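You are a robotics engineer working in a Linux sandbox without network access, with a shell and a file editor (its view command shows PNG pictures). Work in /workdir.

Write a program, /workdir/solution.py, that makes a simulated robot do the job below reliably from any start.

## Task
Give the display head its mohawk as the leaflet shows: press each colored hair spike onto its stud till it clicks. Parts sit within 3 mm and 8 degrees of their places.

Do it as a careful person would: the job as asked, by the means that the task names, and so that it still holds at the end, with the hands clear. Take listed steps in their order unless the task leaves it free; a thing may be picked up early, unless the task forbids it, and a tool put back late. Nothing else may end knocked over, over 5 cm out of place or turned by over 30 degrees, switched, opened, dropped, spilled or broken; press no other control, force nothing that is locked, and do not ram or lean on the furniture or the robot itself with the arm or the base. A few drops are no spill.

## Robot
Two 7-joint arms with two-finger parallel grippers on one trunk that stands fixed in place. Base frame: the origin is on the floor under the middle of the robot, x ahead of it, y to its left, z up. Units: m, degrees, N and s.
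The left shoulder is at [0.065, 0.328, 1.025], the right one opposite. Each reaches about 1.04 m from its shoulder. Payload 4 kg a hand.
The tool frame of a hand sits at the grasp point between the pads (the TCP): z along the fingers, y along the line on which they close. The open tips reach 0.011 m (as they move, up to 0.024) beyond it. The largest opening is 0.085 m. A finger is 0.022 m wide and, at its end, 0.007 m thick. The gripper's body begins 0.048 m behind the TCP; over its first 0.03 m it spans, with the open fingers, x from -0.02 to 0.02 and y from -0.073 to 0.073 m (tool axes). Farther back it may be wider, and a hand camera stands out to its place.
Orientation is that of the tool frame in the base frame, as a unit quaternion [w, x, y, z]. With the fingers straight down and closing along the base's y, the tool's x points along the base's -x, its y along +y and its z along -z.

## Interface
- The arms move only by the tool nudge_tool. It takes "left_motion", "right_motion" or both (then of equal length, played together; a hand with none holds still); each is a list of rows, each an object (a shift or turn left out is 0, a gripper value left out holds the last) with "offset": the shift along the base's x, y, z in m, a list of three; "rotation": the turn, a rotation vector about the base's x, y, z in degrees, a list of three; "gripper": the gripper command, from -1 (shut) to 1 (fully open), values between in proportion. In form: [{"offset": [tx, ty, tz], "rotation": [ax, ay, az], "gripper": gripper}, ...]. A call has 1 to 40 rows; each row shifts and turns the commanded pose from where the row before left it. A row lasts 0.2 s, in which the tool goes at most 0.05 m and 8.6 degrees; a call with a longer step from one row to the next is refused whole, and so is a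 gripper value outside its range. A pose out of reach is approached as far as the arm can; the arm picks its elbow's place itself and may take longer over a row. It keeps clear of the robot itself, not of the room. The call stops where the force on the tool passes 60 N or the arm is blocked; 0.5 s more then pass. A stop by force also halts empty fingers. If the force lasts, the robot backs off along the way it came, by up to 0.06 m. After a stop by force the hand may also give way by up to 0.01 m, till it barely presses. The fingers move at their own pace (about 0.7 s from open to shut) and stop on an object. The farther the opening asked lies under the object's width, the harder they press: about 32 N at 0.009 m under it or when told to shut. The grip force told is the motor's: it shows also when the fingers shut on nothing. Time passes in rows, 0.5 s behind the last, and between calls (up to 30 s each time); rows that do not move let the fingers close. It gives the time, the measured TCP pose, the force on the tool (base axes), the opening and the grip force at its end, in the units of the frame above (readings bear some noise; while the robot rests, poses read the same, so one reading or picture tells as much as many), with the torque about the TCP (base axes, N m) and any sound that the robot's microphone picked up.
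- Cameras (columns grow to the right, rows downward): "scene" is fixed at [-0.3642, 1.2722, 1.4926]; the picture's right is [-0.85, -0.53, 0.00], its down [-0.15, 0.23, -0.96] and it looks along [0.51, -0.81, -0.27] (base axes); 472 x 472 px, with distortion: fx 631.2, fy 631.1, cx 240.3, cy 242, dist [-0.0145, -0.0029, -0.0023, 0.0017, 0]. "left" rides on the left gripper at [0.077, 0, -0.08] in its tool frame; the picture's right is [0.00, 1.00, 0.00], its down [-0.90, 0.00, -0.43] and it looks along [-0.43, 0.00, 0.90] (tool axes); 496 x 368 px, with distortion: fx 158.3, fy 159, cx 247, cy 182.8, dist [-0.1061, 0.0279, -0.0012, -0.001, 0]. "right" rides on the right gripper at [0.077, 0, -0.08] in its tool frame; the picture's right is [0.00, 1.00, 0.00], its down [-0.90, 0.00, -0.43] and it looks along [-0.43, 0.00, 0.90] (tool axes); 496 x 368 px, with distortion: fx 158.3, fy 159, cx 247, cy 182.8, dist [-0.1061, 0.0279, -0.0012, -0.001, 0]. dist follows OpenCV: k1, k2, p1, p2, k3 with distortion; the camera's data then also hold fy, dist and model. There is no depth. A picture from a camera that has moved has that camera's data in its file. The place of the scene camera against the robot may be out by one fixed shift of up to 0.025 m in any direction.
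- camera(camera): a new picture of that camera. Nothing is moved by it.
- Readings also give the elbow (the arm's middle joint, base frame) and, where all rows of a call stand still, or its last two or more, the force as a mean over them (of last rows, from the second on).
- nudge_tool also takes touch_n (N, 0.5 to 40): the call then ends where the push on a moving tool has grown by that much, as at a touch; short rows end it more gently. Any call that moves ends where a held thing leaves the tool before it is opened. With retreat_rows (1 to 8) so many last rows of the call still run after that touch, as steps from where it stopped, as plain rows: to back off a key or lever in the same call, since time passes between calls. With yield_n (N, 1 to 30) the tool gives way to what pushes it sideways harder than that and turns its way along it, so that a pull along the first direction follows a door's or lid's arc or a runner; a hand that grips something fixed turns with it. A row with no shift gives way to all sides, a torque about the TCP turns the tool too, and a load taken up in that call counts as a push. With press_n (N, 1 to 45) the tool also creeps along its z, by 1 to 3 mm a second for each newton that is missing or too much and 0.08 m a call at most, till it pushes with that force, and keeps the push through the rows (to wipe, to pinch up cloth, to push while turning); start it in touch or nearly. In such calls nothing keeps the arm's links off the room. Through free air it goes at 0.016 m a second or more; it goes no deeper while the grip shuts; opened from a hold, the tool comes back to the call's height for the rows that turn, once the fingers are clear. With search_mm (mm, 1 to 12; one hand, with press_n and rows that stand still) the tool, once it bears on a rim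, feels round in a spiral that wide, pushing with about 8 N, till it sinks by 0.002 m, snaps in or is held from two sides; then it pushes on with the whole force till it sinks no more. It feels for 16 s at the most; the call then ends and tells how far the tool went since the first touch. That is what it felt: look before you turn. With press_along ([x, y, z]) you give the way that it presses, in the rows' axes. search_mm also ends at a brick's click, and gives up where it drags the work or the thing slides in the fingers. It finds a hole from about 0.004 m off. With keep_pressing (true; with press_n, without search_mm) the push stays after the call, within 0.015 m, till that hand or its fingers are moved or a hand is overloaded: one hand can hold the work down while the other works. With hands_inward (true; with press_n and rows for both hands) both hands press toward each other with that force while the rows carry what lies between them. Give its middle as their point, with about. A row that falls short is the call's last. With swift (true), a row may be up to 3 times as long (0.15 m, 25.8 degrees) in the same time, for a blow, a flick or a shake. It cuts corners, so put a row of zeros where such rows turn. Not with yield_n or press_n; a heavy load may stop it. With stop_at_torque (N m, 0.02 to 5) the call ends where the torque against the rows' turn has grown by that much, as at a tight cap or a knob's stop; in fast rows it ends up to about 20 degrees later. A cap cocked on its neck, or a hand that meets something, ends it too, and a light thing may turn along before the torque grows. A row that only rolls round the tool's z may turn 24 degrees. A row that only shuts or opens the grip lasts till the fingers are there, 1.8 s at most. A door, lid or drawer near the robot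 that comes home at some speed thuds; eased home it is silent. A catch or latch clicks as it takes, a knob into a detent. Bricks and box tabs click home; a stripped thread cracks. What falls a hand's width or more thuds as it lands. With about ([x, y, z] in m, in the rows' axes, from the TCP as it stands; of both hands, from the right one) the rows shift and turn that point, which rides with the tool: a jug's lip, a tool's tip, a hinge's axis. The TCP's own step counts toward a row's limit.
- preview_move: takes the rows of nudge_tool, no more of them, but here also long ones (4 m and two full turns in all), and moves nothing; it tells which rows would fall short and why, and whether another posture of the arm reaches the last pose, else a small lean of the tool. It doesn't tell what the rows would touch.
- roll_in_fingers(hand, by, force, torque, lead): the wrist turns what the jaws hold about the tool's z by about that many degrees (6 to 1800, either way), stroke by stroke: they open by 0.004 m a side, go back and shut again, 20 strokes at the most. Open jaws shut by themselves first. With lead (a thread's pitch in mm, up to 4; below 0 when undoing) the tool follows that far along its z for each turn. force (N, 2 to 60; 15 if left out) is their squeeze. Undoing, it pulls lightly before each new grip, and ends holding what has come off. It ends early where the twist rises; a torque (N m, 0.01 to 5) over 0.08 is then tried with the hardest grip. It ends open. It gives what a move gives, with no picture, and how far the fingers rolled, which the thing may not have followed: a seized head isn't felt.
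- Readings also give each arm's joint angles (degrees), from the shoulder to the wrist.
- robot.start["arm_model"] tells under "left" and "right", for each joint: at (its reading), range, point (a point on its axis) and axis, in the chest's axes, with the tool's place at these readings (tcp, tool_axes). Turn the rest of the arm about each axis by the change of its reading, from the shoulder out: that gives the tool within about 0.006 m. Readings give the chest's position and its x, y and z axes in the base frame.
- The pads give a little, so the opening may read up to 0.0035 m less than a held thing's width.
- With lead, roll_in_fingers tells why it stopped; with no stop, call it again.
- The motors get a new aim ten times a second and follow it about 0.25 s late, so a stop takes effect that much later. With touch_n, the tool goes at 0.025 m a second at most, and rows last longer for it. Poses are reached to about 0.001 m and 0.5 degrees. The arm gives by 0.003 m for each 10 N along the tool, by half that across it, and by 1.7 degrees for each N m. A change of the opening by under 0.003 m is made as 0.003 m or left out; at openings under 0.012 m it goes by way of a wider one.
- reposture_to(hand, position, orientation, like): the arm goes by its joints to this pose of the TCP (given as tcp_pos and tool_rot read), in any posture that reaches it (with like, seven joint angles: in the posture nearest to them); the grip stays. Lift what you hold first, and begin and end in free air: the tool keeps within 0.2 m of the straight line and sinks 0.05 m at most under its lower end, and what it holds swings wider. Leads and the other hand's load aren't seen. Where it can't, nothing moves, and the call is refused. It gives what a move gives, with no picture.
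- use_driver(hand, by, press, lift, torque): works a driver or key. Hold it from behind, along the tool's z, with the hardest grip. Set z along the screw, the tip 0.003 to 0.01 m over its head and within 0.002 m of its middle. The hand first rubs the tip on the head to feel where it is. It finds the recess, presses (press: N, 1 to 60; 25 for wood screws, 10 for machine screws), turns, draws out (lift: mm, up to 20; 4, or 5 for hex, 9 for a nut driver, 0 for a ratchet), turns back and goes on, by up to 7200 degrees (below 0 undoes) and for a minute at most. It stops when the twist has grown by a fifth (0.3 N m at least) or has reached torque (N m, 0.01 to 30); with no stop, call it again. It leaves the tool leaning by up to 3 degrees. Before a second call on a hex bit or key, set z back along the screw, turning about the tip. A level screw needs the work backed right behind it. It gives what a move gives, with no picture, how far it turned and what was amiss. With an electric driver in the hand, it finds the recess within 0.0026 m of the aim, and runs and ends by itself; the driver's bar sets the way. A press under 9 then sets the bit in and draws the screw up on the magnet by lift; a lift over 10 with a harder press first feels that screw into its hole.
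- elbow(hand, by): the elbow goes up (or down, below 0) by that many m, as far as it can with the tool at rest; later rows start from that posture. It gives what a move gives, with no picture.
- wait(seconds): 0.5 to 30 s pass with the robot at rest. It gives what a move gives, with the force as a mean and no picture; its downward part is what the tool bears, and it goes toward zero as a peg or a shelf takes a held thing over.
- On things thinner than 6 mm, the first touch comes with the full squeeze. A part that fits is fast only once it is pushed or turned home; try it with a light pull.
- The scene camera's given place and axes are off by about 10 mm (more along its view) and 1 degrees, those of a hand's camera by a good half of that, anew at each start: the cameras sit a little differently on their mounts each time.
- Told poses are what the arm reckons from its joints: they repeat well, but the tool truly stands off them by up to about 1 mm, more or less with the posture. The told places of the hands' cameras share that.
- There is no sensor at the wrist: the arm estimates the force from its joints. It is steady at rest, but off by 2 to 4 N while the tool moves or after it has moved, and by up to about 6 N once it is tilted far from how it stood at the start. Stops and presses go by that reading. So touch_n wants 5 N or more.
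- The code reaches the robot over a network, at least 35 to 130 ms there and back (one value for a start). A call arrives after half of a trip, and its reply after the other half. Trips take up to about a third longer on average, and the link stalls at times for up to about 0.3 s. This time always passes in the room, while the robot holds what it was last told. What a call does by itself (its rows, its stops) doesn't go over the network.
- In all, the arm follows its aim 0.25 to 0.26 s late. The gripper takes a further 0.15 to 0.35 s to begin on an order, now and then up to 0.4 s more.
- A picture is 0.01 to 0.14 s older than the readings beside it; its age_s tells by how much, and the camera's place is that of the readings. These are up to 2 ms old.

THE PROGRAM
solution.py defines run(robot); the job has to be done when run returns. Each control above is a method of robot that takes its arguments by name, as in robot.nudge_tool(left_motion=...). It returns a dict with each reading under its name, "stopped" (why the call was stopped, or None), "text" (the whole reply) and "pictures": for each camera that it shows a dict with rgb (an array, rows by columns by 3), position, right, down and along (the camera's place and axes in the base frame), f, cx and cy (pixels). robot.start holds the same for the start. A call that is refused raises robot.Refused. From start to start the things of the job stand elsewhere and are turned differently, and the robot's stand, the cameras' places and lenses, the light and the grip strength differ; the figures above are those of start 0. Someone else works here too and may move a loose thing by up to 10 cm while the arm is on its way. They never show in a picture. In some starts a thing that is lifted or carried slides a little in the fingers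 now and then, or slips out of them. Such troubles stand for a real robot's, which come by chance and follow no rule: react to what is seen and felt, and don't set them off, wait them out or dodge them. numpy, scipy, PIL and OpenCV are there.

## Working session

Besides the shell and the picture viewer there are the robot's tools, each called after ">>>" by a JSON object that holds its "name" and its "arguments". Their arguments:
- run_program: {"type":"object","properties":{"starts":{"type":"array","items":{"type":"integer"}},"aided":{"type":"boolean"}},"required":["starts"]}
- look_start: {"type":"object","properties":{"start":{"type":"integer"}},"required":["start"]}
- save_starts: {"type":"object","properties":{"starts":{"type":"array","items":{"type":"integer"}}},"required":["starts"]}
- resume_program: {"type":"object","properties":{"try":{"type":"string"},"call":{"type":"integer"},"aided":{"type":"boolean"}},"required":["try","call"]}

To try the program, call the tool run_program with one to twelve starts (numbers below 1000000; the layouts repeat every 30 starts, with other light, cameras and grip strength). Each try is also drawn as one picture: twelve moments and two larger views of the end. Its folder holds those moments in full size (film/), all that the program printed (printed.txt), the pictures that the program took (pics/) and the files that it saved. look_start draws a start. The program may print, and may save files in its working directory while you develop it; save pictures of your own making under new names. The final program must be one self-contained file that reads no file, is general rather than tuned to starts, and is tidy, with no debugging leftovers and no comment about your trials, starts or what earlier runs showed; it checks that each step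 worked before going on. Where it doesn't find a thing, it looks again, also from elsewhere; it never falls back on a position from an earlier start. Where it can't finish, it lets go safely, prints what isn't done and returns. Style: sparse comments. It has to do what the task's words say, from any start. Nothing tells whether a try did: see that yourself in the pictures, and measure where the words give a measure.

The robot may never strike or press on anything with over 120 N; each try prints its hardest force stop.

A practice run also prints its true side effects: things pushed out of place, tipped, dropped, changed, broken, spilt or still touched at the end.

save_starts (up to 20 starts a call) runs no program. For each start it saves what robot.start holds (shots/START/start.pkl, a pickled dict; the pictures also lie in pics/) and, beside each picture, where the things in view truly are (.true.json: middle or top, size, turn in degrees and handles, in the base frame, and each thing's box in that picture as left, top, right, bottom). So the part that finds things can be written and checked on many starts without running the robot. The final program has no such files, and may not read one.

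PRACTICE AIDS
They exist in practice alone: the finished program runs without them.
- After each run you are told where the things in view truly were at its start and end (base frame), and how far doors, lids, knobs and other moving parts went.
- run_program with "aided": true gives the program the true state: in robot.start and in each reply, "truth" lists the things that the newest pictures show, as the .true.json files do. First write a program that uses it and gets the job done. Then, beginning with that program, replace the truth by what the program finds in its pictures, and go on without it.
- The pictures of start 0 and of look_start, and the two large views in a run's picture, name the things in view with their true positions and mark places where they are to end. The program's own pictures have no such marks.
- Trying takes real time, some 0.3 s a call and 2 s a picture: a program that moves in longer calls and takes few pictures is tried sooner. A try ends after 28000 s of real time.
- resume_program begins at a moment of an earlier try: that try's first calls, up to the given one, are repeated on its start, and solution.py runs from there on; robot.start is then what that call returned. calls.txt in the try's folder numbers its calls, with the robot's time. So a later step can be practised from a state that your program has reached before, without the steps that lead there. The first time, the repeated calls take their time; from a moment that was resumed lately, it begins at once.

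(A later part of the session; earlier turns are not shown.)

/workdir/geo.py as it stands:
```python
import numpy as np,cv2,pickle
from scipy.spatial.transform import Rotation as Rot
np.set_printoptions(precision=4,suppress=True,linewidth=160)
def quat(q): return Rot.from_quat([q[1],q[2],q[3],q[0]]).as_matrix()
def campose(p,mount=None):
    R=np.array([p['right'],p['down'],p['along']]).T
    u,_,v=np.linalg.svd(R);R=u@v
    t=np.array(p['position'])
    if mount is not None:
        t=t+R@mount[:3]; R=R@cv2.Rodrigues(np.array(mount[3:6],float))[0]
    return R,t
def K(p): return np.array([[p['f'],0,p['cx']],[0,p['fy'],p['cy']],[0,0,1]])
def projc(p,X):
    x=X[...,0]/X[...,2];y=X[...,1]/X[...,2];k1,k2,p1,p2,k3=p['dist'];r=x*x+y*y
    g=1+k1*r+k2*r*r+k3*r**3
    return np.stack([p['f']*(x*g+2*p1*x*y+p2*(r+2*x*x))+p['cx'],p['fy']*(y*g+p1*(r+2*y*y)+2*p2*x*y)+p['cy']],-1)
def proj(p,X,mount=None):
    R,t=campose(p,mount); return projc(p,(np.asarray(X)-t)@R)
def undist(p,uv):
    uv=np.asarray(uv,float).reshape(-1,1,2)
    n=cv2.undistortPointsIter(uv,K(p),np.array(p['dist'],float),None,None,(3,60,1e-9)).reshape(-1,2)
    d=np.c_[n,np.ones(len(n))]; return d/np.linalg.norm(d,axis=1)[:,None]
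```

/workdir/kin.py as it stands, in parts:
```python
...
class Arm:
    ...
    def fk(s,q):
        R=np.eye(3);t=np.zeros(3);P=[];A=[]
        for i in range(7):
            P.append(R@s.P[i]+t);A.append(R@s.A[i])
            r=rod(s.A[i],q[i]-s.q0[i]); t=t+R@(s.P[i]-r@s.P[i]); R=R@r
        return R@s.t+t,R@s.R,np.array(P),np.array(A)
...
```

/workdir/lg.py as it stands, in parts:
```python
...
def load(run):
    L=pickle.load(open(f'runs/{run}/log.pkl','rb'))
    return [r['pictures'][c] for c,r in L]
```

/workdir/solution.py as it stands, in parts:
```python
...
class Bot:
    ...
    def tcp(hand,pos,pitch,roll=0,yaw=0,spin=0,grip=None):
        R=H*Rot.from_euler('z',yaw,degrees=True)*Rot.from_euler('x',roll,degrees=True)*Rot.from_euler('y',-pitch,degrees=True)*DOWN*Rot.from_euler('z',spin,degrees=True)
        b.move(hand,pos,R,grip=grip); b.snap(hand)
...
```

View /workdir/tmp/a.png

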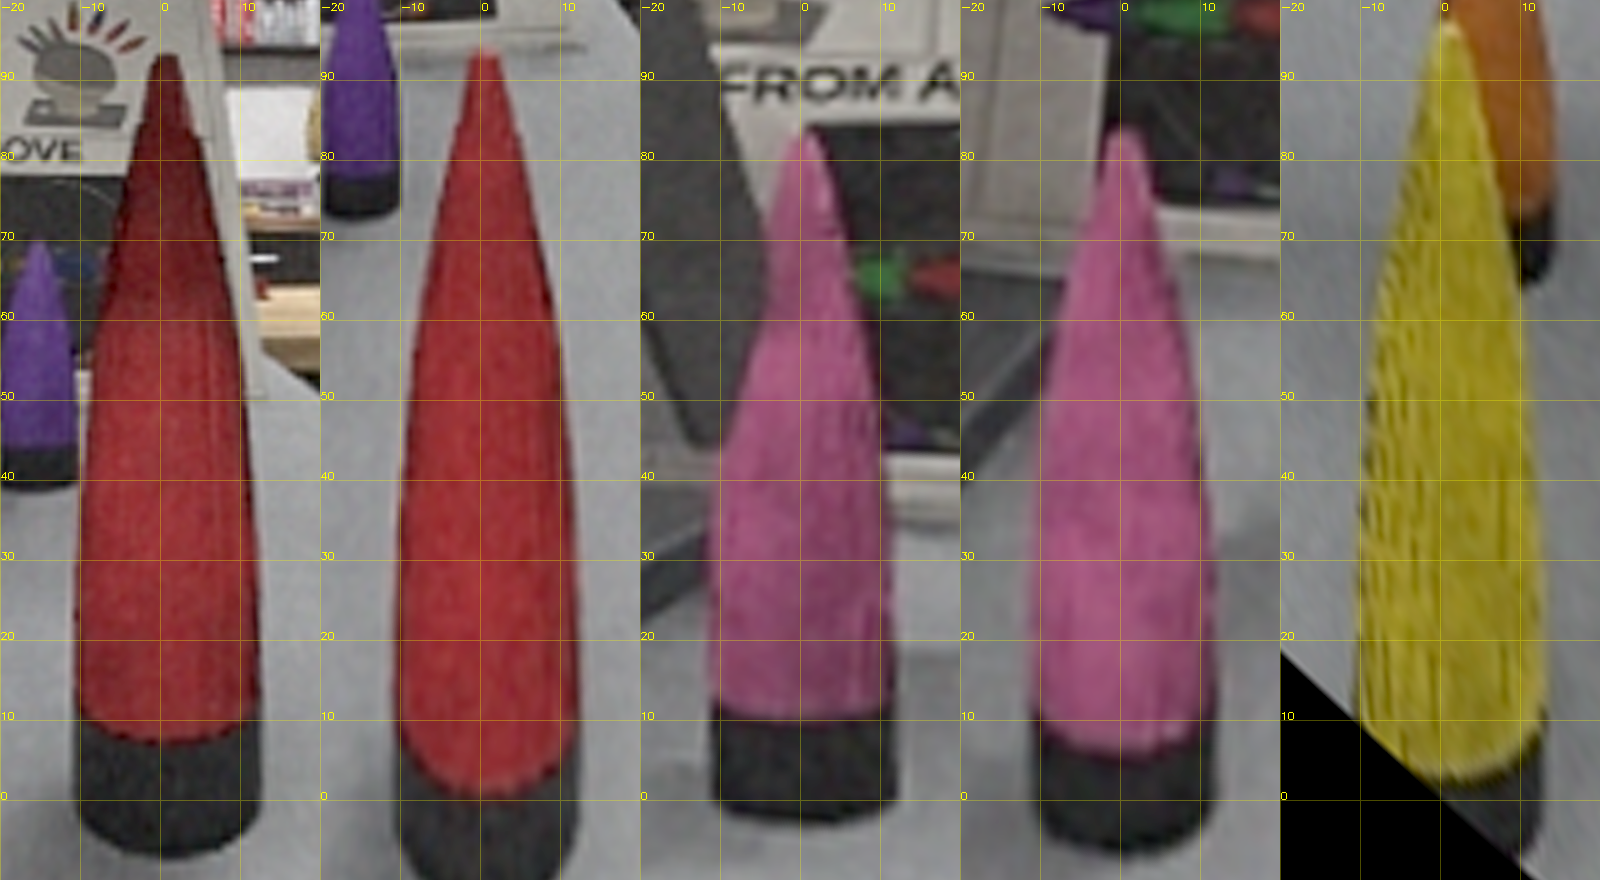

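View /workdir/tmp/b.png

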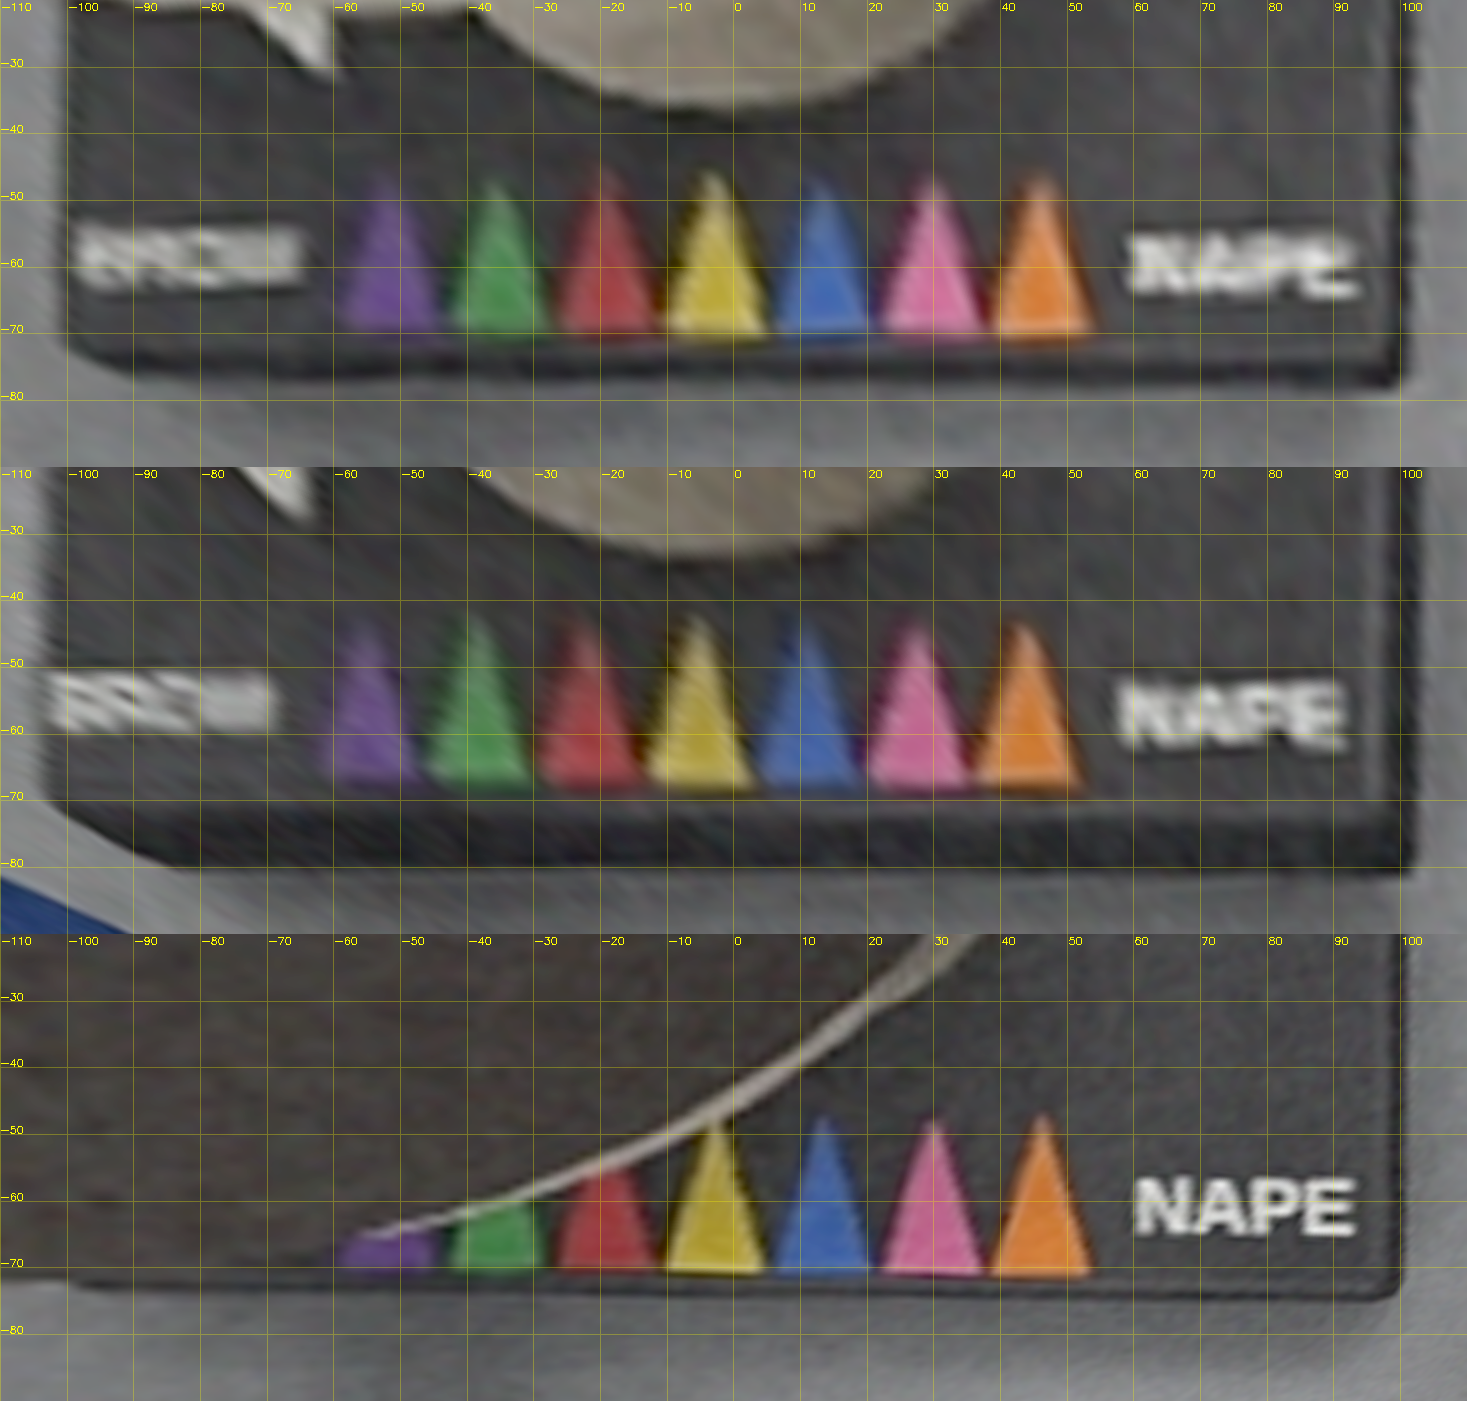

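```bash
cd /workdir; cat > harness.py <<'E'
import pickle
import numpy as np
from scipy.spatial.transform import Rotation as Rot
np.set_printoptions(precision=2,suppress=True,linewidth=200)
def quat(q): return Rot.from_quat([q[1],q[2],q[3],q[0]])
DOWN=Rot.from_matrix(np.diag([-1.,1,-1]))
def unit(v): v=np.array(v,float); return v/np.linalg.norm(v)
def grasp(axis,back,phi,flip):
    axis=unit(axis); back=unit(np.array(back)-axis*np.dot(back,axis)); f=np.radians(phi)
    z=-(np.cos(f)*axis+np.sin(f)*back); x=(np.sin(f)*axis-np.cos(f)*back)*(1 if flip else -1)
    return Rot.from_matrix(np.c_[x,np.cross(z,x),z])
def gcmd(w): return float(np.clip(w/0.085*2-1,-1,1))
class Bot:
    def __init__(s,robot):
        s.r=robot; s.st=robot.start; s.log=[]; s.rec=[]
    def pose(s,h): return np.array(s.st[h+'_tcp_pos']),quat(s.st[h+'_tool_rot'])
    def extra(s):
        return [l for l in s.st['text'].split('\n') if not l.startswith(('left_','right_','chest','time','left joints','right joints'))]
    def rows(s,h,rows,**kw):
        s.st=s.r.nudge_tool(**{h+'_motion':rows},**kw); return s.st
    def move(s,h,p,R,grip=None,step=0.04,tag='',tail=0,**kw):
        p0,R0=s.pose(h)
        d=np.array(p)-p0; rv=np.degrees((R*R0.inv()).as_rotvec())
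        n=int(max(1,np.ceil(np.linalg.norm(d)/step),np.ceil(np.linalg.norm(rv)/8)))
        rows=[dict(offset=(d/n).tolist(),rotation=(rv/n).tolist()) for i in range(n)]+[{} for _ in range(tail)]
        if grip is not None:
            for r in rows: r['gripper']=grip
        s.rows(h,rows,**kw); s.say(h,p,R,tag); return s.st
    def say(s,h,p,R,tag=''):
        p1,R1=s.pose(h)
        print(tag,h,'t',s.st['time'],'err',(p1-p)*1000,np.degrees((R1*R.inv()).as_rotvec()),'F',s.st[h+'_ft_force'],'w',s.st[h+'_grip_width'],s.st[h+'_gripper_force'],s.st['stopped'],s.st[h+'_joint angles'],s.extra())
    def snap(s,c):
        r=s.r.camera(camera=c); s.log.append((c,r)); s.rec.append({k:v for k,v in s.st.items() if k not in('pictures',)}); return r
    def save(s): pickle.dump(s.log,open('log.pkl','wb')); pickle.dump(s.rec,open('rec.pkl','wb'))
E
cat harness.py > solution.py; cat >> solution.py <<'E'
def run(robot):
    b=Bot(robot)
    T={t['name']:t for t in robot.start['truth']}
    h=T['display head']; c=np.array(h['centre']); c[2]=0.74
    H=Rot.from_euler('z',h['yaw']+90,degrees=True)
    W=lambda x,y,z:c+H.apply([x,y,z])
    up=np.array([0,0,1.])
    b.move('left',[0.42,0.25,1.12],DOWN)
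    s=np.array(T['red hair spike']['centre']); s[2]=0.74; s+=[0,-0.0005,0]
    R=grasp(up,[-1,-0.2,0],55,True)
    print(robot.preview_move(right_motion=[dict(offset=[0,-0.1,0],rotation=[0,0,170])]))
    print(robot.preview_move(right_motion=[dict(offset=[0,-0.1,0],rotation=[0,0,-170])]))
    print(robot.preview_move(right_motion=[dict(offset=[0.5,-0.1,0])]))
    b.move('right',[0.5,-0.25,1.05],Rot.from_euler('z',-90,degrees=True)*DOWN)
    b.move('right',s+[0,0,0.2],R,grip=gcmd(0.045)); b.snap('right')
    b.move('right',s+[0,0,0.12],R); b.snap('right')
    b.rows('right',[{}]); b.say('right',s+[0,0,0.12],R,'zero')
    for i in range(3): b.move('right',s+[0,0,0.12],R,tag='fix')
    hh=0.032; z=R.apply([0,0,1.])
    g=s+up*hh-z*0.010
    b.move('right',g,R,step=0.02);b.move('right',g,R); b.snap('right')
    b.rows('right',[dict(gripper=-1)]); b.say('right',g,R,'shut'); b.snap('right')
    b.move('right',g+[0,0,0.28],R); b.snap('right')
    a=np.radians(16); ax=H.apply([0,np.sin(a),np.cos(a)]); seat=W(0,0,0.1225)+0.1*ax
    R=grasp(ax,H.apply([-1,0,0]),55,True); z=R.apply([0,0,1.])
    g=seat+ax*hh-z*0.010
    b.move('left',W(-0.08,0.20,0.30),grasp(up,[-0.3,1,0],50,False)); 
    b.move('right',g+ax*0.04,R); b.snap('right');b.snap('left')
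    b.move('right',g+ax*0.012,R);b.move('right',g+ax*0.012,R,tail=2); b.snap('right');b.snap('left')
    for d in (10,8,6,4,2,0,-2,-4,-6):
        b.move('right',g+ax*d/1000,R,tail=2,tag=str(d))
        print('    F along',np.dot(b.st['right_ft_force'],ax),'h',np.dot(b.pose('right')[0]-g,ax)*1000)
        if d in(4,0,-6): b.snap('left')
    b.snap('right')
    b.rows('right',[dict(gripper=gcmd(0.03))]); b.say('right',g,R,'open'); b.snap('right')
    b.move('right',g-z*0.08,R); b.snap('right');b.snap('left')
    b.save()
E
```

```text
(no output)
```

>>> {"name": "run_program", "arguments": {"starts": [12], "aided": true}}

```text
start 12: the program ran to its end; ended at 42 s after 46 calls; force stops 0; side effects: none; picture: runs/006_start12/film.png
truly, at the start (base frame, m): display head middle [0.653, -0.022, 0.849], turned -89.0 degrees; purple hair spike middle [0.668, -0.193, 0.775], turned -79.0 degrees; green hair spike middle [0.655, 0.236, 0.781], turned -99.0 degrees; red hair spike middle [0.525, -0.225, 0.786], turned -62.0 degrees; yellow hair spike middle [0.66, 0.14, 0.788], turned -90.0 degrees; blue hair spike middle [0.531, 0.032, 0.786], turned -75.0 degrees; pink hair spike middle [0.594, -0.168, 0.781], turned -72.0 degrees; orange hair spike middle [0.747, 0.208, 0.775], turned -100.0 degrees; filter cap middle [0.648, 0.453, 0.901], turned -89.0 degrees
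truly, at the end (base frame, m): display head middle [0.653, -0.022, 0.849], turned -89.0 degrees; purple hair spike middle [0.668, -0.193, 0.775], turned -79.0 degrees; green hair spike middle [0.655, 0.236, 0.781], turned -99.0 degrees; red hair spike middle [0.525, -0.225, 0.786], turned -62.0 degrees; yellow hair spike middle [0.66, 0.14, 0.788], turned -90.0 degrees; blue hair spike middle [0.531, 0.032, 0.786], turned -75.0 degrees; pink hair spike middle [0.594, -0.168, 0.781], turned -72.0 degrees; orange hair spike middle [0.747, 0.208, 0.775], turned -100.0 degrees; filter cap middle [0.648, 0.453, 0.901], turned -89.0 degrees; cracked fan middle [0.679, 0.294, 0.75], turned -89.0 degrees; mohawk leaflet middle [0.865, -0.061, 0.873], turned -83.0 degrees; cordless hairdryer middle [0.709, 0.454, 0.825], turned -89.0 degrees
is at the shoulder); short by 0.017 m and 8.0 degrees)']
 right t 25.5 err [-1.35  0.06 -1.05] [-0.11  0.52 -0.25] F [1.4, 0.0, 0.7] w 0.0 22.8 None [16.3, 59.6, -76.2, 82.6, -67.8, -96.2, 95.4] []
 right t 26.5 err [1.11 0.48 1.06] [ 0.26 -0.58 -0.04] F [1.5, 1.4, 1.0] w 0.0 22.6 None [15.2, 61.0, -74.4, 86.4, -65.8, -95.0, 91.4] []
 right t 27.7 err [-0.59 -0.32 -0.14] [-0.17 -0.15  0.46] F [1.8, 1.2, 1.0] w 0.0 22.8 None [14.9, 60.9, -74.5, 86.8, -66.1, -94.8, 91.9] []
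10 right t 29.0 err [ 0.1  -0.17 -0.61] [-0.17  0.57  0.1 ] F [1.5, 1.6, 0.1] w 0.0 22.7 None [15.1, 61.1, -74.5, 85.9, -66.7, -94.9, 92.3] []
    F along 0.5298629667095133 h 9.363025298072467
8 right t 30.2 err [-0.01 -0.02  0.41] [ 0.15 -0.27 -0.39] F [1.6, 0.7, 1.4] w 0.0 22.8 None [15.2, 61.2, -74.1, 86.4, -66.1, -95.1, 91.0] []
    F along 1.5309862804916603 h 8.388132675279111
6 right t 31.4 err [-0.02  0.43 -0.57] [-0.21  0.04  0.02] F [0.9, 1.4, 2.8] w 0.0 22.7 None [14.9, 61.8, -74.9, 86.7, -65.6, -95.4, 91.7] []
    F along 3.073036791858258 h 5.572914219566817
4 right t 32.5 err [ 0.07 -0.52  0.15] [ 0.15 -0.2   0.11] F [1.2, 0.2, 1.2] w 0.0 22.9 None [14.5, 61.8, -74.8, 87.4, -65.2, -95.3, 90.9] []
    F along 1.2028604679128887 h 4.005526068555611
2 right t 33.8 err [ 0.06  0.03 -0.02] [-0.11  0.05  0.07] F [1.2, -0.6, 1.7] w 0.0 23.4 None [14.7, 62.0, -74.7, 87.1, -65.4, -95.3, 91.3] []
    F along 1.463015015951945 h 1.9868765070851497
0 right t 35.0 err [-0.55 -0.22 -0.2 ] [-0.21  0.04  0.02] F [0.8, 1.3, 1.6] w 0.0 23.4 None [14.6, 62.1, -74.6, 87.5, -65.4, -95.3, 90.9] []
    F along 1.8924442727573145 h -0.2493630332176045
-2 right t 36.3 err [0.74 0.43 0.82] [0.51 0.12 0.13] F [1.8, 2.0, 1.3] w 0.0 22.9 None [14.3, 62.2, -74.8, 87.6, -65.2, -94.8, 90.5] []
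    F along 1.7921719912516425 h -1.093192717782762
-4 right t 37.5 err [-0.57 -0.51 -0.46] [-0.16  0.1  -0.35] F [2.1, 0.5, 0.6] w 0.0 22.6 None [14.8, 62.3, -74.1, 87.5, -65.3, -95.5, 90.2] []
    F along 0.7044525811769713 h -4.576369511442384
-6 right t 38.6 err [0.42 0.44 0.07] [-0.11  0.05  0.07] F [1.2, 2.1, 1.2] w 0.0 23.0 None [14.5, 62.4, -74.1, 87.9, -65.1, -95.0, 90.3] []
    F along 1.7264916802468835 h -5.816708270954061
open right t 40.0 err [ 0.55 -1.42 -5.7 ] [ 0.14 -0.1   0.1 ] F [2.5, 1.3, 1.6] w 0.03 0.0 None [14.4, 62.4, -74.1, 88.2, -64.9, -94.9, 89.8] []
 right t 41.5 err [-0.9   0.08 -0.11] [-0.11  0.02 -0.18] F [1.9, 0.2, 1.4] w 0.03 0.1 None [19.1, 54.6, -74.8, 90.7, -74.0, -99.7, 87.0] []
```

```bash
cd /workdir; head -22 runs/006_start12/printed.txt | cut -c1-900
```

```text
 left t 1.0 err [-0.2  0.4  0.5] [-0.11 -0.11  0.  ] F [0.9, 0.2, 2.9] w 0.0852 0.0 None [-14.4, 9.4, -32.2, 84.0, 5.0, 87.9, 162.3] []
{'stopped': None, 'text': 'right hand would fall short: row 1 (row 1: joint 6, 7 at its end (1 is at the shoulder); short by 0.055 m and 94.0 degrees; another posture of the arm reaches the last pose)', 'right hand would fall short': 'row 1 (row 1: joint 6, 7 at its end (1 is at the shoulder); short by 0.055 m and 94.0 degrees; another posture of the arm reaches the last pose)', 'truth': [{'name': 'display head', 'centre': [0.653, -0.022, 0.849], 'size': [0.2, 0.15, 0.218], 'yaw': -89.0, 'tilt': 0, 'foot_top_z': [0.74, 0.958]}, {'name': 'purple hair spike', 'centre': [0.668, -0.193, 0.775], 'size': [0.024, 0.024, 0.07], 'yaw': -79.0, 'tilt': 0, 'foot_top_z': [0.74, 0.81]}, {'name': 'green hair spike', 'centre': [0.655, 0.236, 0.781], 'size': [0.024, 0.024, 0.082], 'yaw': -99.0, 'tilt': 0, 'foot_top_z': [0.74, 0.822]}, {'name': 'red hair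 spike', 'centre': [0.525, -0.225, 0.786], 'size': [
{'stopped': None, 'text': 'every row is in reach', 'every row is in reach': '', 'truth': [{'name': 'display head', 'centre': [0.653, -0.022, 0.849], 'size': [0.2, 0.15, 0.218], 'yaw': -89.0, 'tilt': 0, 'foot_top_z': [0.74, 0.958]}, {'name': 'purple hair spike', 'centre': [0.668, -0.193, 0.775], 'size': [0.024, 0.024, 0.07], 'yaw': -79.0, 'tilt': 0, 'foot_top_z': [0.74, 0.81]}, {'name': 'green hair spike', 'centre': [0.655, 0.236, 0.781], 'size': [0.024, 0.024, 0.082], 'yaw': -99.0, 'tilt': 0, 'foot_top_z': [0.74, 0.822]}, {'name': 'red hair spike', 'centre': [0.525, -0.225, 0.786], 'size': [0.024, 0.024, 0.092], 'yaw': -62.0, 'tilt': 0, 'foot_top_z': [0.74, 0.832]}, {'name': 'yellow hair spike', 'centre': [0.66, 0.14, 0.788], 'size': [0.024, 0.024, 0.096], 'yaw': -90.0, 'tilt': 0, 'foot_top_z': [0.74, 0.836]}, {'name': 'blue hair spike', 'centre': [0.531, 0.032, 0.786], 'size': [0.024, 0
{'stopped': None, 'text': 'right hand would fall short: row 1 (row 1: joint 6 at its end (1 is at the shoulder); short by 0.271 m and 0.0 degrees; no clear posture reaches the last pose from here)', 'right hand would fall short': 'row 1 (row 1: joint 6 at its end (1 is at the shoulder); short by 0.271 m and 0.0 degrees; no clear posture reaches the last pose from here)', 'truth': [{'name': 'display head', 'centre': [0.653, -0.022, 0.849], 'size': [0.2, 0.15, 0.218], 'yaw': -89.0, 'tilt': 0, 'foot_top_z': [0.74, 0.958]}, {'name': 'purple hair spike', 'centre': [0.668, -0.193, 0.775], 'size': [0.024, 0.024, 0.07], 'yaw': -79.0, 'tilt': 0, 'foot_top_z': [0.74, 0.81]}, {'name': 'green hair spike', 'centre': [0.655, 0.236, 0.781], 'size': [0.024, 0.024, 0.082], 'yaw': -99.0, 'tilt': 0, 'foot_top_z': [0.74, 0.822]}, {'name': 'red hair spike',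 'centre': [0.525, -0.225, 0.786], 'size': [0.024, 0
 right t 4.2 err [ 0.2 -0.5  0.8] [ 0.24  0.08 -0.  ] F [0.4, -0.3, -0.4] w 0.0852 0.1 None [2.4, 19.9, -10.8, 81.6, 3.5, 78.9, 76.7] []
 right t 8.2 err [ 0.2  0.1 -0.1] [ 0.26  0.2  -0.16] F [1.5, 0.7, 1.1] w 0.0451 0.0 None [-34.2, 40.4, -69.4, 143.8, -41.1, -56.9, 50.2] []
 right t 10.4 err [ 1.5  1.  49.9] [-0.11  0.31  0.03] F [2.3, 1.2, 1.3] w 0.0451 0.0 None [-34.0, 66.1, -85.2, 145.1, -45.7, -82.5, 68.2] ['right hand out of reach, approached as far as the arm can: row 1 (row 1: joint 4 at its end (1 is at the shoulder); short by 0.011 m and 0.0 degrees)']
zero right t 11.5 err [ 1.6  0.9 50.1] [-0.11  0.31  0.03] F [2.2, 1.1, 1.4] w 0.0451 0.0 None [-34.0, 66.1, -85.2, 145.1, -45.7, -82.6, 68.2] []
fix right t 12.3 err [ 2.8  0.9 42.3] [-0.18  0.41  0.14] F [0.5, 0.3, 0.5] w 0.0451 0.1 None [-33.7, 69.0, -85.3, 145.1, -44.5, -84.7, 69.6] ['right hand out of reach, approached as far as the arm can: row 1 (row 1: joint 4 at its end (1 is at the shoulder); short by 0.017 m and 0.0 degrees)']
fix right t 13.0 err [ 4.5  1.2 32.5] [-0.18  0.41  0.14] F [2.2, -0.1, 1.5] w 0.0451 0.0 None [-33.1, 72.4, -85.1, 145.2, -42.7, -87.2, 71.0] ['right hand out of reach, approached as far as the arm can: row 1 (row 1: joint 4 at its end (1 is at the shoulder); short by 0.011 m and 0.0 degrees)']
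fix right t 13.8 err [ 4.6  1.6 27.2] [-0.56  0.68  0.07] F [1.2, 0.5, 2.2] w 0.0451 0.0 None [-32.7, 74.0, -85.5, 145.1, -42.7, -88.6, 72.2] ['right hand out of reach, approached as far as the arm can: row 1 (row 1: joint 4 at its end (1 is at the shoulder); short by 0.028 m and 1.0 degrees)']
 right t 14.6 err [ 13.53   3.51 100.16] [-0.31  1.22 -0.02] F [1.9, 1.2, 0.3] w 0.0451 0.1 None [-32.4, 77.0, -85.7, 145.0, -41.5, -90.4, 73.4] ['right hand out of reach, approached as far as the arm can: row 1 (row 1: joint 4 at its end (1 is at the shoulder); short by 0.01 m and 0.0 degrees)']
 right t 15.3 err [14.73  3.21 89.16] [-0.25  1.23 -0.12] F [2.4, -0.5, 2.4] w 0.0451 0.1 None [-32.1, 80.8, -85.5, 145.0, -39.2, -92.9, 75.3] ['right hand out of reach, approached as far as the arm can: row 1 (row 1: joint 4 at its end (1 is at the shoulder); short by 0.023 m and 1.0 degrees)']
shut right t 17.3 err [14.53  3.21 89.06] [-0.31  1.22 -0.02] F [2.4, -0.5, 2.4] w 0.0 22.2 None [-32.1, 80.8, -85.4, 145.0, -39.2, -92.9, 75.2] []
 right t 19.1 err [0.13 0.71 1.06] [-0.13 -0.05 -0.13] F [2.1, -0.2, 0.1] w 0.0 23.0 None [-44.2, 58.1, -118.5, 133.0, -76.5, -83.5, 90.2] []
 left t 23.4 err [-14.12   6.43   5.6 ] [2.94 4.09 6.19] F [0.6, 0.2, 1.1] w 0.0852 0.1 None [-21.7, 98.1, -157.1, 98.5, 91.6, 111.4, 175.5] ['left hand out of reach, approached as far as the arm can: row 11 (row 11: joint 7 at its end (1 is at the shoulder); short by 0.017 m and 8.0 degrees)']
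 right t 25.5 err [-1.35  0.06 -1.05] [-0.11  0.52 -0.25] F [1.4, 0.0, 0.7] w 0.0 22.8 None [16.3, 59.6, -76.2, 82.6, -67.8, -96.2, 95.4] []
 right t 26.5 err [1.11 0.48 1.06] [ 0.26 -0.58 -0.04] F [1.5, 1.4, 1.0] w 0.0 22.6 None [15.2, 61.0, -74.4, 86.4, -65.8, -95.0, 91.4] []
 right t 27.7 err [-0.59 -0.32 -0.14] [-0.17 -0.15  0.46] F [1.8, 1.2, 1.0] w 0.0 22.8 None [14.9, 60.9, -74.5, 86.8, -66.1, -94.8, 91.9] []
10 right t 29.0 err [ 0.1  -0.17 -0.61] [-0.17  0.57  0.1 ] F [1.5, 1.6, 0.1] w 0.0 22.7 None [15.1, 61.1, -74.5, 85.9, -66.7, -94.9, 92.3] []
    F along 0.5298629667095133 h 9.363025298072467
8 right t 30.2 err [-0.01 -0.02  0.41] [ 0.15 -0.27 -0.39] F [1.6, 0.7, 1.4] w 0.0 22.8 None [15.2, 61.2, -74.1, 86.4, -66.1, -95.1, 91.0] []
```

```bash
cd /workdir; cat > iktest.py <<'E'
from geo import *
import kin,re
st=pickle.load(open('shots/12/start.pkl','rb'))
A=kin.Arm(st,'right')
def seq(run):
    Q=[np.array(st['right_joint angles'])]
    for l in open(f'runs/{run}/printed.txt'):
        if re.match(r'^\S* ?right (err|t)',l):
            m=re.findall(r'\[(-?[\d.]+(?:, -?[\d.]+){6})\]',l)
            Q.append(np.array(eval(m[0])))
    return np.radians(Q)
def track(A,q,p1,R1,W=np.ones(7),n=60):
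    p0,R0,_,_=A.fk(q);rv=Rot.from_matrix(R1@R0.T).as_rotvec()
    for s in np.r_[np.linspace(0,1,n)[1:],1,1]:
        p,R,P,Ax=A.fk(q)
        e=np.r_[p0+(p1-p0)*s-p,(Rot.from_rotvec(rv*s)*Rot.from_matrix(R0@R.T)).as_rotvec()]
        J=np.vstack([np.cross(Ax,p-P).T,Ax.T])
        q=q+W*(J.T@np.linalg.solve(J*W@J.T+1e-6*np.eye(6),e))
    return q
def swivel(A,q):
    p,R,P,_=A.fk(q);s=P[1];w=P[5];e=P[3];n=(w-s)/np.linalg.norm(w-s);u=np.array([0,0,1.])-n*n[2];u/=np.linalg.norm(u)
    return np.degrees(np.arctan2((e-s)@np.cross(n,u),(e-s)@u))
if __name__=='__main__':
  for run in ('005_start12','006_start12'):
    Q=seq(run)
    for a,b in zip(Q,Q[1:]):
        if abs(a-b).max()<0.05: continue
        p,R,_,_=A.fk(b);q=track(A,a,p,R)
        print(np.degrees(b).round(),np.degrees(q-b).round(1),'swivel from %.0f to %.1f pred %.1f'%(swivel(A,a),swivel(A,b),swivel(A,q)))
E
python3 iktest.py
```

```text
[ 41.  18. -11. 104.  60.  43.  90.] [-6.7  0.9 -8.9 -0.2  3.1  2.6 -2.1] swivel from 13 to 4.5 pred 7.9
[ 48.  32.  -4. 116. 111.  51.  34.] [ 1.8 -0.1  2.5  0.1 -0.1 -1.2 -0.6] swivel from 4 to 3.1 pred 1.7
[ 42.  33.  -2. 106. 110.  42.  43.] [ 0.2 -0.   0.2  0.  -0.  -0.1 -0.1] swivel from 3 to 2.0 pred 1.9
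[ 27.  34. -17.  87.  65.  39.  98.] [ 1.7 -0.4  2.8  0.1 -1.9 -1.2  1. ] swivel from 2 to 10.9 pred 9.1
[ 16.  42. -34.  69.  49.  57. 121.] [ 2.1 -1.   4.7  0.1 -3.8 -1.7  1.9] swivel from 11 to 24.5 pred 20.9
[ -8.  38. -45.  85.  39.  33. 127.] [-0.1  0.1 -0.2 -0.   0.2  0.1 -0.2] swivel from 24 to 29.1 pred 29.3
[-36.  60. -71.  87.  27.  32. 151.] [-0.   0.1 -0.1 -0.   0.2  0.  -0.2] swivel from 29 to 57.9 pred 58.0
[ 11.  31. -31.  84.  55.  45. 115.] [-0.2  0.1 -0.4 -0.   0.3  0.1 -0.1] swivel from 58 to 17.8 pred 18.1
[47. 35.  4. 88. 72. 34. 82.] [-13.3   1.6 -21.6  -0.6  11.1  10.2  -3.6] swivel from 18 to -1.5 pred 11.8
[39. 35.  5. 82. 74. 28. 87.] [ 0.2  0.   0.3  0.  -0.2 -0.1  0.1] swivel from -2 to -2.5 pred -2.6
[ 26.  38.  -3.  77.  63.  27. 105.] [-0.1  0.  -0.1 -0.   0.1  0.1 -0.1] swivel from -2 to 2.8 pred 2.8
[ 10.  35. -14.  79.  53.  27. 123.] [ 0.1 -0.   0.1  0.  -0.1 -0.   0.1] swivel from 3 to 9.2 pred 9.1
[ 18.  17.  -8. 103.  61.  24. 106.] [ 0.3 -0.   0.4  0.  -0.2 -0.1  0.1] swivel from 9 to 3.2 pred 3.1
[-11.  12. -33. 104.  25.  39. 146.] [ 5.7 -0.9  7.2  0.2 -3.2 -0.7  2.7] swivel from 3 to 8.6 pred 6.5
[  7.  31. -20. 139. 141.  40.  22.] [-0.9  0.2 -1.2 -0.  -0.6  0.4  0.8] swivel from 8 to 11.2 pred 11.9
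[  7.  44. -20. 140. 148.  53.  15.] [-0.5  0.2 -0.7 -0.  -0.3  0.3  0.6] swivel from 11 to 14.9 pred 15.5
[ 10.  17. -14. 135. 127.  24.  37.] [ 0.8 -0.1  0.9  0.   0.4 -0.2 -0.4] swivel from 15 to 4.9 pred 4.6
[  2.  20. -11.  82.   4.  79.  77.] [ 0.4 -0.   0.6  0.  -0.2 -0.   0.2] swivel from 13 to 5.1 pred 4.8
[-34.  40. -69. 144. -41. -57.  50.] [ 232.2  -60.2  262.     1.3 -128.4   96.9  120.9] swivel from 5 to 41.1 pred -4.7
[-34.  66. -85. 145. -46. -82.  68.] [  4.5 -19.2  20.2   0.1   9.   18.3 -19.6] swivel from 41 to 70.5 pred 44.1
[-34.  69. -85. 145. -44. -85.  70.] [ 0.  -1.6  1.5  0.   0.4  1.6 -1.5] swivel from 70 to 72.8 pred 70.6
[-33.  72. -85. 145. -43. -87.  71.] [ 0.1 -1.8  1.6  0.   0.4  1.7 -1.6] swivel from 73 to 75.3 pred 72.9
[-32.  77. -86. 145. -42. -90.  73.] [ 0.  -1.6  1.4  0.   0.3  1.5 -1.5] swivel from 77 to 79.1 pred 77.0
[-32.  81. -86. 145. -39. -93.  75.] [ 0.  -2.   1.8  0.   0.3  1.8 -2. ] swivel from 79 to 81.8 pred 79.1
[ -44.   58. -119.  133.  -76.  -84.   90.] [ 0.   0.  -0.   0.   0.  -0.1  0. ] swivel from 82 to 81.8 pred 81.9
[ 16.  60. -76.  83. -68. -96.  95.] [-0.   0.1 -0.2 -0.   0.2 -0.2  0.1] swivel from 82 to 62.1 pred 62.3
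[ 15.  61. -74.  86. -66. -95.  91.] [-0.1  0.3 -0.5 -0.   0.4 -0.4  0.2] swivel from 62 to 61.2 pred 61.8
[  19.   55.  -75.   91.  -74. -100.   87.] [-0.5  2.1 -3.1 -0.   2.2 -2.7  0.8] swivel from 62 to 57.0 pred 60.5
```

```bash
cd /workdir; cat > p_arm.py <<'E'
def turn(axis, angle):
    return Rot.from_rotvec(np.asarray(angle)[..., None] * np.asarray(axis)).as_matrix()


def zyz(R, sign):
    return np.stack([np.arctan2(sign * R[:, 1, 2], sign * R[:, 0, 2]),
                     sign * np.arccos(np.clip(R[:, 2, 2], -1, 1)),
                     np.arctan2(sign * R[:, 2, 1], -sign * R[:, 2, 0])], 1)


class Arm:
    """Kinematics of one arm, for many postures at once."""

    def __init__(self, start, hand):
        model = start["arm_model"][hand]
        chest, origin = np.array(start["chest axes"]).T, np.array(start["chest position"])
        self.limits = np.radians(model["range"])
        self.points = np.array(model["point"]) @ chest.T + origin
        self.axes = unit(np.array(model["axis"]) @ chest.T)
        self.tcp = chest @ model["tcp"] + origin
        self.rot = Rot.from_matrix(chest @ np.array(model["tool_axes"]).T).as_matrix()
        upright = self.forward(-np.radians(model["at"])[None])
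        self.tcp, self.rot, self.points, self.axes = (a[0] for a in upright)
        z = self.points[:, 2]
        self.shoulder = np.r_[self.points[0, :2], z[1]]
        self.upper, self.fore, self.hand = z[3] - z[1], z[5] - z[3], self.tcp[2] - z[5]
        self.signs = np.sign(self.axes.sum(1))

    def forward(self, q):
        R, t = np.tile(np.eye(3), (len(q), 1, 1)), np.zeros((len(q), 3))
        points, axes = [], []
        for point, axis, angle in zip(self.points, self.axes, q.T):
            points.append(R @ point + t)
            axes.append(R @ axis)
            R = R @ turn(axis, angle)
            t = points[-1] - R @ point
        return R @ self.tcp + t, R @ self.rot, np.stack(points, 1), np.stack(axes, 1)

    def track(self, q, p, R, steps=3):
        """The postures next to q that reach the poses, and how far they miss."""
        for step in range(steps + 1):
            p0, R0, points, axes = self.forward(q)
            miss = np.c_[p - p0, Rot.from_matrix(R @ R0.transpose(0, 2, 1)).as_rotvec()]
            if step < steps:
                J = np.concatenate([np.cross(axes, p0[:, None] - points), axes], 2)
                gain = np.linalg.solve(J.transpose(0, 2, 1) @ J + 1e-5 * np.eye(6), miss[..., None])
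                q = q + np.clip((J @ gain)[..., 0], -0.3, 0.3)
        return q, np.linalg.norm(miss, axis=1)

    def inverse(self, p, R, swivel, wrist):
        """Postures with the elbow swung from straight up by swivel and the wrist bent to one side."""
        line = p - self.hand * R[:, :, 2] - self.shoulder
        d = np.linalg.norm(line, axis=1)
        n = unit(line)
        above = unit(UP - n * n[:, 2:])
        out = np.cos(swivel)[:, None] * above + np.sin(swivel)[:, None] * np.cross(n, above)
        cos = np.clip((d * d + self.upper ** 2 - self.fore ** 2) / (2 * d * self.upper), -1, 1)
        upper = cos[:, None] * n + np.sqrt(1 - cos * cos)[:, None] * out
        hinge = np.cross(out, n)
        bend = np.arccos(np.clip((d * d - self.upper ** 2 - self.fore ** 2) / (2 * self.upper * self.fore), -1, 1))
        frame = np.stack([np.cross(hinge, upper), hinge, upper], 2)
        rest = (frame @ turn([0, 1, 0], bend)).transpose(0, 2, 1) @ R @ self.rot.T
        q = np.c_[zyz(frame, 1), bend, zyz(rest, wrist)] * self.signs
        return self.track(q, p, R)

    def margin(self, q):
        return np.minimum(q - self.limits[:, 0], self.limits[:, 1] - q).min(1)
E
cat > h2.py <<'E'
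UP=np.array([0,0,1.])
def unit(v): v=np.asarray(v,float); return v/np.maximum(np.linalg.norm(v,axis=-1,keepdims=True),1e-12)
def bestq(A,p,R,near=None):
    sw=np.radians(np.tile(np.arange(-60,61,10),2));wr=np.repeat([1,-1],13)
    q,m=A.inverse(np.tile(p,(26,1)),np.tile(R.as_matrix(),(26,1,1)),sw,wr)
    c=abs(sw)*0.3-np.minimum(A.margin(q),0.4)+10*(m>1e-3)+10*(A.margin(q)<0.05)-np.minimum(abs(q[:,5]),0.4)
    if near is not None: c+=0.1*abs(q-near).sum(1)
    i=c.argmin(); return q[i],c[i]
def repost(b,A,h,p,R):
    q,c=bestq(A,p,R,np.radians(b.st[h+'_joint angles']))
    x=R.as_quat(); print('  want',np.degrees(q).round(1),c)
    b.st=b.r.reposture_to(hand=h,position=list(map(float,p)),orientation=[x[3],x[0],x[1],x[2]],like=np.degrees(q).tolist()); b.say(h,p,R,'repost')
E
cat harness.py h2.py p_arm.py > solution.py; cat >> solution.py <<'E'
def run(robot):
    b=Bot(robot); A={h:Arm(robot.start,h) for h in ('left','right')}
    T={t['name']:t for t in robot.start['truth']}
    h=T['display head']; c=np.array(h['centre']); c[2]=0.74
    H=Rot.from_euler('z',h['yaw']+90,degrees=True)
    W=lambda x,y,z:c+H.apply([x,y,z])
    up=UP
    repost(b,A['left'],'left',np.array([0.42,0.3,1.12]),DOWN)
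    s=np.array(T['red hair spike']['centre']); s[2]=0.74; s+=[0,-0.0005,0]
    R=grasp(up,[-0.6,-0.8,0],50,True)
    repost(b,A['right'],'right',np.array([0.5,-0.25,1.05]),Rot.from_euler('z',-70,degrees=True)*DOWN)
    repost(b,A['right'],'right',s+[0,0,0.2],R)
    b.move('right',s+[0,0,0.12],R,grip=gcmd(0.045)); b.snap('right')
    for i in range(2): b.rows('right',[{}]); b.say('right',s+[0,0,0.12],R,'zero')
    for d in (2,-2,2,-2,0.5,0.5,-0.5,-0.5): b.rows('right',[dict(offset=[d/1000,0,0])]); b.say('right',s+[0,0,0.12],R,f'd{d}')
    hh=0.032; z=R.apply([0,0,1.])
    g=s+up*hh-z*0.010
    b.move('right',g,R,step=0.02,tail=2); b.snap('right')
    b.rows('right',[dict(gripper=-1)]); b.say('right',g,R,'shut'); b.snap('right')
    p0,R0=b.pose('right'); foot=R0.inv().apply(s-p0); axis=R0.inv().apply(up)
    b.move('right',g+[0,0,0.28],R); b.snap('right')
    a=np.radians(16); ax=H.apply([0,np.sin(a),np.cos(a)]); seat=W(0,0,0.1225)+0.1*ax
    R=grasp(ax,H.apply([-1,0,0]),50,True); z=R.apply([0,0,1.])
    g=seat-R.apply(foot)
    repost(b,A['left'],'left',W(-0.06,0.16,0.31),grasp(up,[-0.5,1,0],45,False)); 
    repost(b,A['right'],'right',g+ax*0.05,R); b.snap('right');b.snap('left')
    b.move('right',g+ax*0.012,R,tail=2); b.snap('right');b.snap('left')
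    for d in (10,8,6,4,2,0,-2,-4,-6):
        b.rows('right',[dict(offset=(-ax*0.002).tolist()),{},{}]);b.say('right',g+ax*d/1000,R,tag=str(d))
        print('    F along',np.dot(b.st['right_ft_force'],ax),'h',np.dot(b.pose('right')[0]-g,ax)*1000)
        if d in(4,0,-6): b.snap('left')
    b.snap('right')
    b.rows('right',[dict(offset=(ax*0.004).tolist()),{},{}]);b.say('right',g,R,'back')
    b.rows('right',[dict(gripper=gcmd(0.03))]); b.say('right',g,R,'open'); b.snap('right')
    b.move('right',g-z*0.08,R); b.snap('right');b.snap('left')
    b.save()
E
python3 - <<'E'
from solution import *
st=pickle.load(open('shots/12/start.pkl','rb'))
A=Arm(st,'right')
s=np.array([.525,-.225,.74])
for back in ([-1,-.2,0],[-.6,-.8,0],[-.2,-1,0]):
  for z in (0.2,0.035):
    q,c=bestq(A,s+[0,0,z],grasp(UP,back,50,True));print(np.degrees(q),c)
q,c=bestq(A,np.array([.65,.02,1.03]),grasp([0,.27,.96],[-1,0,0],50,True));print(np.degrees(q),c)
q,c=bestq(Arm(st,'left'),np.array([.59,.14,1.05]),grasp(UP,[-.5,1,0],45,False));print(np.degrees(q),c)
E
```

```text
[ 13.69  16.23  -0.1  140.9   -4.21 -27.16   2.18] -0.47153006039239387
[ 13.85  54.03   0.1  144.66  -1.99 -68.67  -0.93] 9.594082396073933
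[-14.8   24.14   0.06 124.85  96.82 -45.68 -41.89] -0.7516156399320698
[-14.86  51.21   0.04 127.67  68.91 -49.61  -1.39] -0.7024251907546711
[-17.08  33.35   0.04 105.72 -57.83  64.24 133.63] -0.8
[-17.01  53.87   0.05 107.97 109.69 -54.1  -22.52] -0.8
[ 48.72  37.16  -0.    78.93  60.47  52.53 -75.64] -0.8
[ -0.91  21.53   0.02  96.46 -52.99  52.99 -85.56] -0.8
```

>>> {"name": "run_program", "arguments": {"starts": [12], "aided": true}}

```text
start 12: the program crashed; ended at 35 s after 23 calls; force stops 0; side effects: mohawk red is still touched; picture: runs/007_start12/film.png
truly, at the start (base frame, m): display head middle [0.653, -0.022, 0.849], turned -89.0 degrees; purple hair spike middle [0.668, -0.193, 0.775], turned -79.0 degrees; green hair spike middle [0.655, 0.236, 0.781], turned -99.0 degrees; red hair spike middle [0.525, -0.225, 0.786], turned -62.0 degrees; yellow hair spike middle [0.66, 0.14, 0.788], turned -90.0 degrees; blue hair spike middle [0.531, 0.032, 0.786], turned -75.0 degrees; pink hair spike middle [0.594, -0.168, 0.781], turned -72.0 degrees; orange hair spike middle [0.747, 0.208, 0.775], turned -100.0 degrees; filter cap middle [0.648, 0.453, 0.901], turned -89.0 degrees
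truly, at the end (base frame, m): display head middle [0.653, -0.022, 0.849], turned -89.0 degrees; purple hair spike middle [0.668, -0.193, 0.775], turned -79.0 degrees; green hair spike middle [0.655, 0.236, 0.781], turned -99.0 degrees; red hair spike middle [0.525, -0.225, 1.067], turned -62.0 degrees; yellow hair spike middle [0.66, 0.14, 0.788], turned -90.0 degrees; blue hair spike middle [0.531, 0.032, 0.786], turned -75.0 degrees; pink hair spike middle [0.594, -0.168, 0.781], turned -72.0 degrees; orange hair spike middle [0.747, 0.208, 0.775], turned -100.0 degrees; cracked fan middle [0.679, 0.294, 0.75], turned -89.0 degrees; filter cap middle [0.648, 0.453, 0.901], turned -89.0 degrees; cordless hairdryer middle [0.709, 0.454, 0.825], turned -89.0 degrees; mohawk leaflet middle [0.865, -0.061, 0.873], turned -83.0 degrees
 ] F [1.9, 1.4, 1.4] w 0.0451 0.1 None [-15.4, 36.4, -1.2, 127.9, -98.7, 44.7, 159.7] []
d-2 right t 17.1 err [0.7 0.3 0.5] [-0.23  0.13 -0.3 ] F [1.4, 0.9, 0.7] w 0.0451 0.1 None [-15.4, 36.4, -1.1, 128.1, -98.9, 44.7, 160.0] []
d0.5 right t 17.9 err [0.8 0.3 0.6] [-0.23  0.13 -0.3 ] F [1.4, 1.0, 0.5] w 0.0451 0.0 None [-15.4, 36.4, -1.1, 128.1, -98.8, 44.7, 159.9] []
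d0.5 right t 18.6 err [ 2.1 -0.3  0.6] [-0.23  0.13 -0.3 ] F [0.6, 0.2, 0.9] w 0.0451 0.0 None [-15.5, 36.4, -1.1, 127.9, -98.6, 44.8, 159.7] []
d-0.5 right t 19.4 err [1.1 0.4 0.4] [-0.25  0.18 -0.23] F [0.6, 0.2, 0.9] w 0.0451 0.0 None [-15.4, 36.4, -1.1, 128.1, -98.9, 44.8, 160.0] []
d-0.5 right t 20.2 err [1.1 0.4 0.6] [-0.23  0.13 -0.3 ] F [0.5, 0.2, 0.9] w 0.0451 0.0 None [-15.4, 36.4, -1.1, 128.1, -98.8, 44.7, 159.9] []
 right t 22.1 err [-0.4  -0.17 -0.73] [ 0.05 -0.06  0.28] F [1.1, 1.0, 1.1] w 0.0451 0.1 None [-8.9, 51.0, 10.0, 128.5, -108.8, 57.0, 175.6] []
shut right t 23.6 err [-0.3  -0.17 -0.43] [ 0.05 -0.06  0.28] F [1.2, 1.0, 1.3] w 0.0223 28.5 None [-8.9, 51.0, 9.9, 128.5, -108.8, 57.0, 175.6] []
 right t 26.0 err [-0.6  -0.27  1.27] [ 0.1  -0.15  0.25] F [1.4, 0.6, 0.5] w 0.0223 28.9 None [-5.0, 10.0, 13.2, 115.4, -64.4, 56.4, 110.2] []
  want [ -0.4  21.6   0.   96.3 127.1 -52.7  94. ] -0.011931904072432609
repost left t 34.8 err [0.58 0.07 0.5 ] [-0.01  0.18  0.36] F [0.4, -1.0, 2.0] w 0.0852 0.1 None [-1.9, 21.6, -2.1, 96.1, 128.1, -52.1, 92.9] []
  want [  49.8   36.5    0.    77.8 -120.7  -53.7  106.5] -0.27274307200602255
Traceback (most recent call last):
  File "solution.py", line 139, in run
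    repost(b,A['right'],'right',g+ax*0.05,R); b.snap('right');b.snap('left')
    ~~~~~~^^^^^^^^^^^^^^^^^^^^^^^^^^^^^^^^^^
  File "solution.py", line 46, in repost
    b.st=b.r.reposture_to(hand=h,position=list(map(float,p)),orientation=[x[3],x[0],x[1],x[2]],like=np.degrees(q).tolist()); b.say(h,p,R,'repost')
         ~~~~~~~~~~~~~~~~^^^^^^^^^^^^^^^^^^^^^^^^^^^^^^^^^^^^^^^^^^^^^^^^^^^^^^^^^^^^^^^^^^^^^^^^^^^^^^^^^^^^^^^^^^^^^^^^^^
Refused: it found no way there; nothing moved
```

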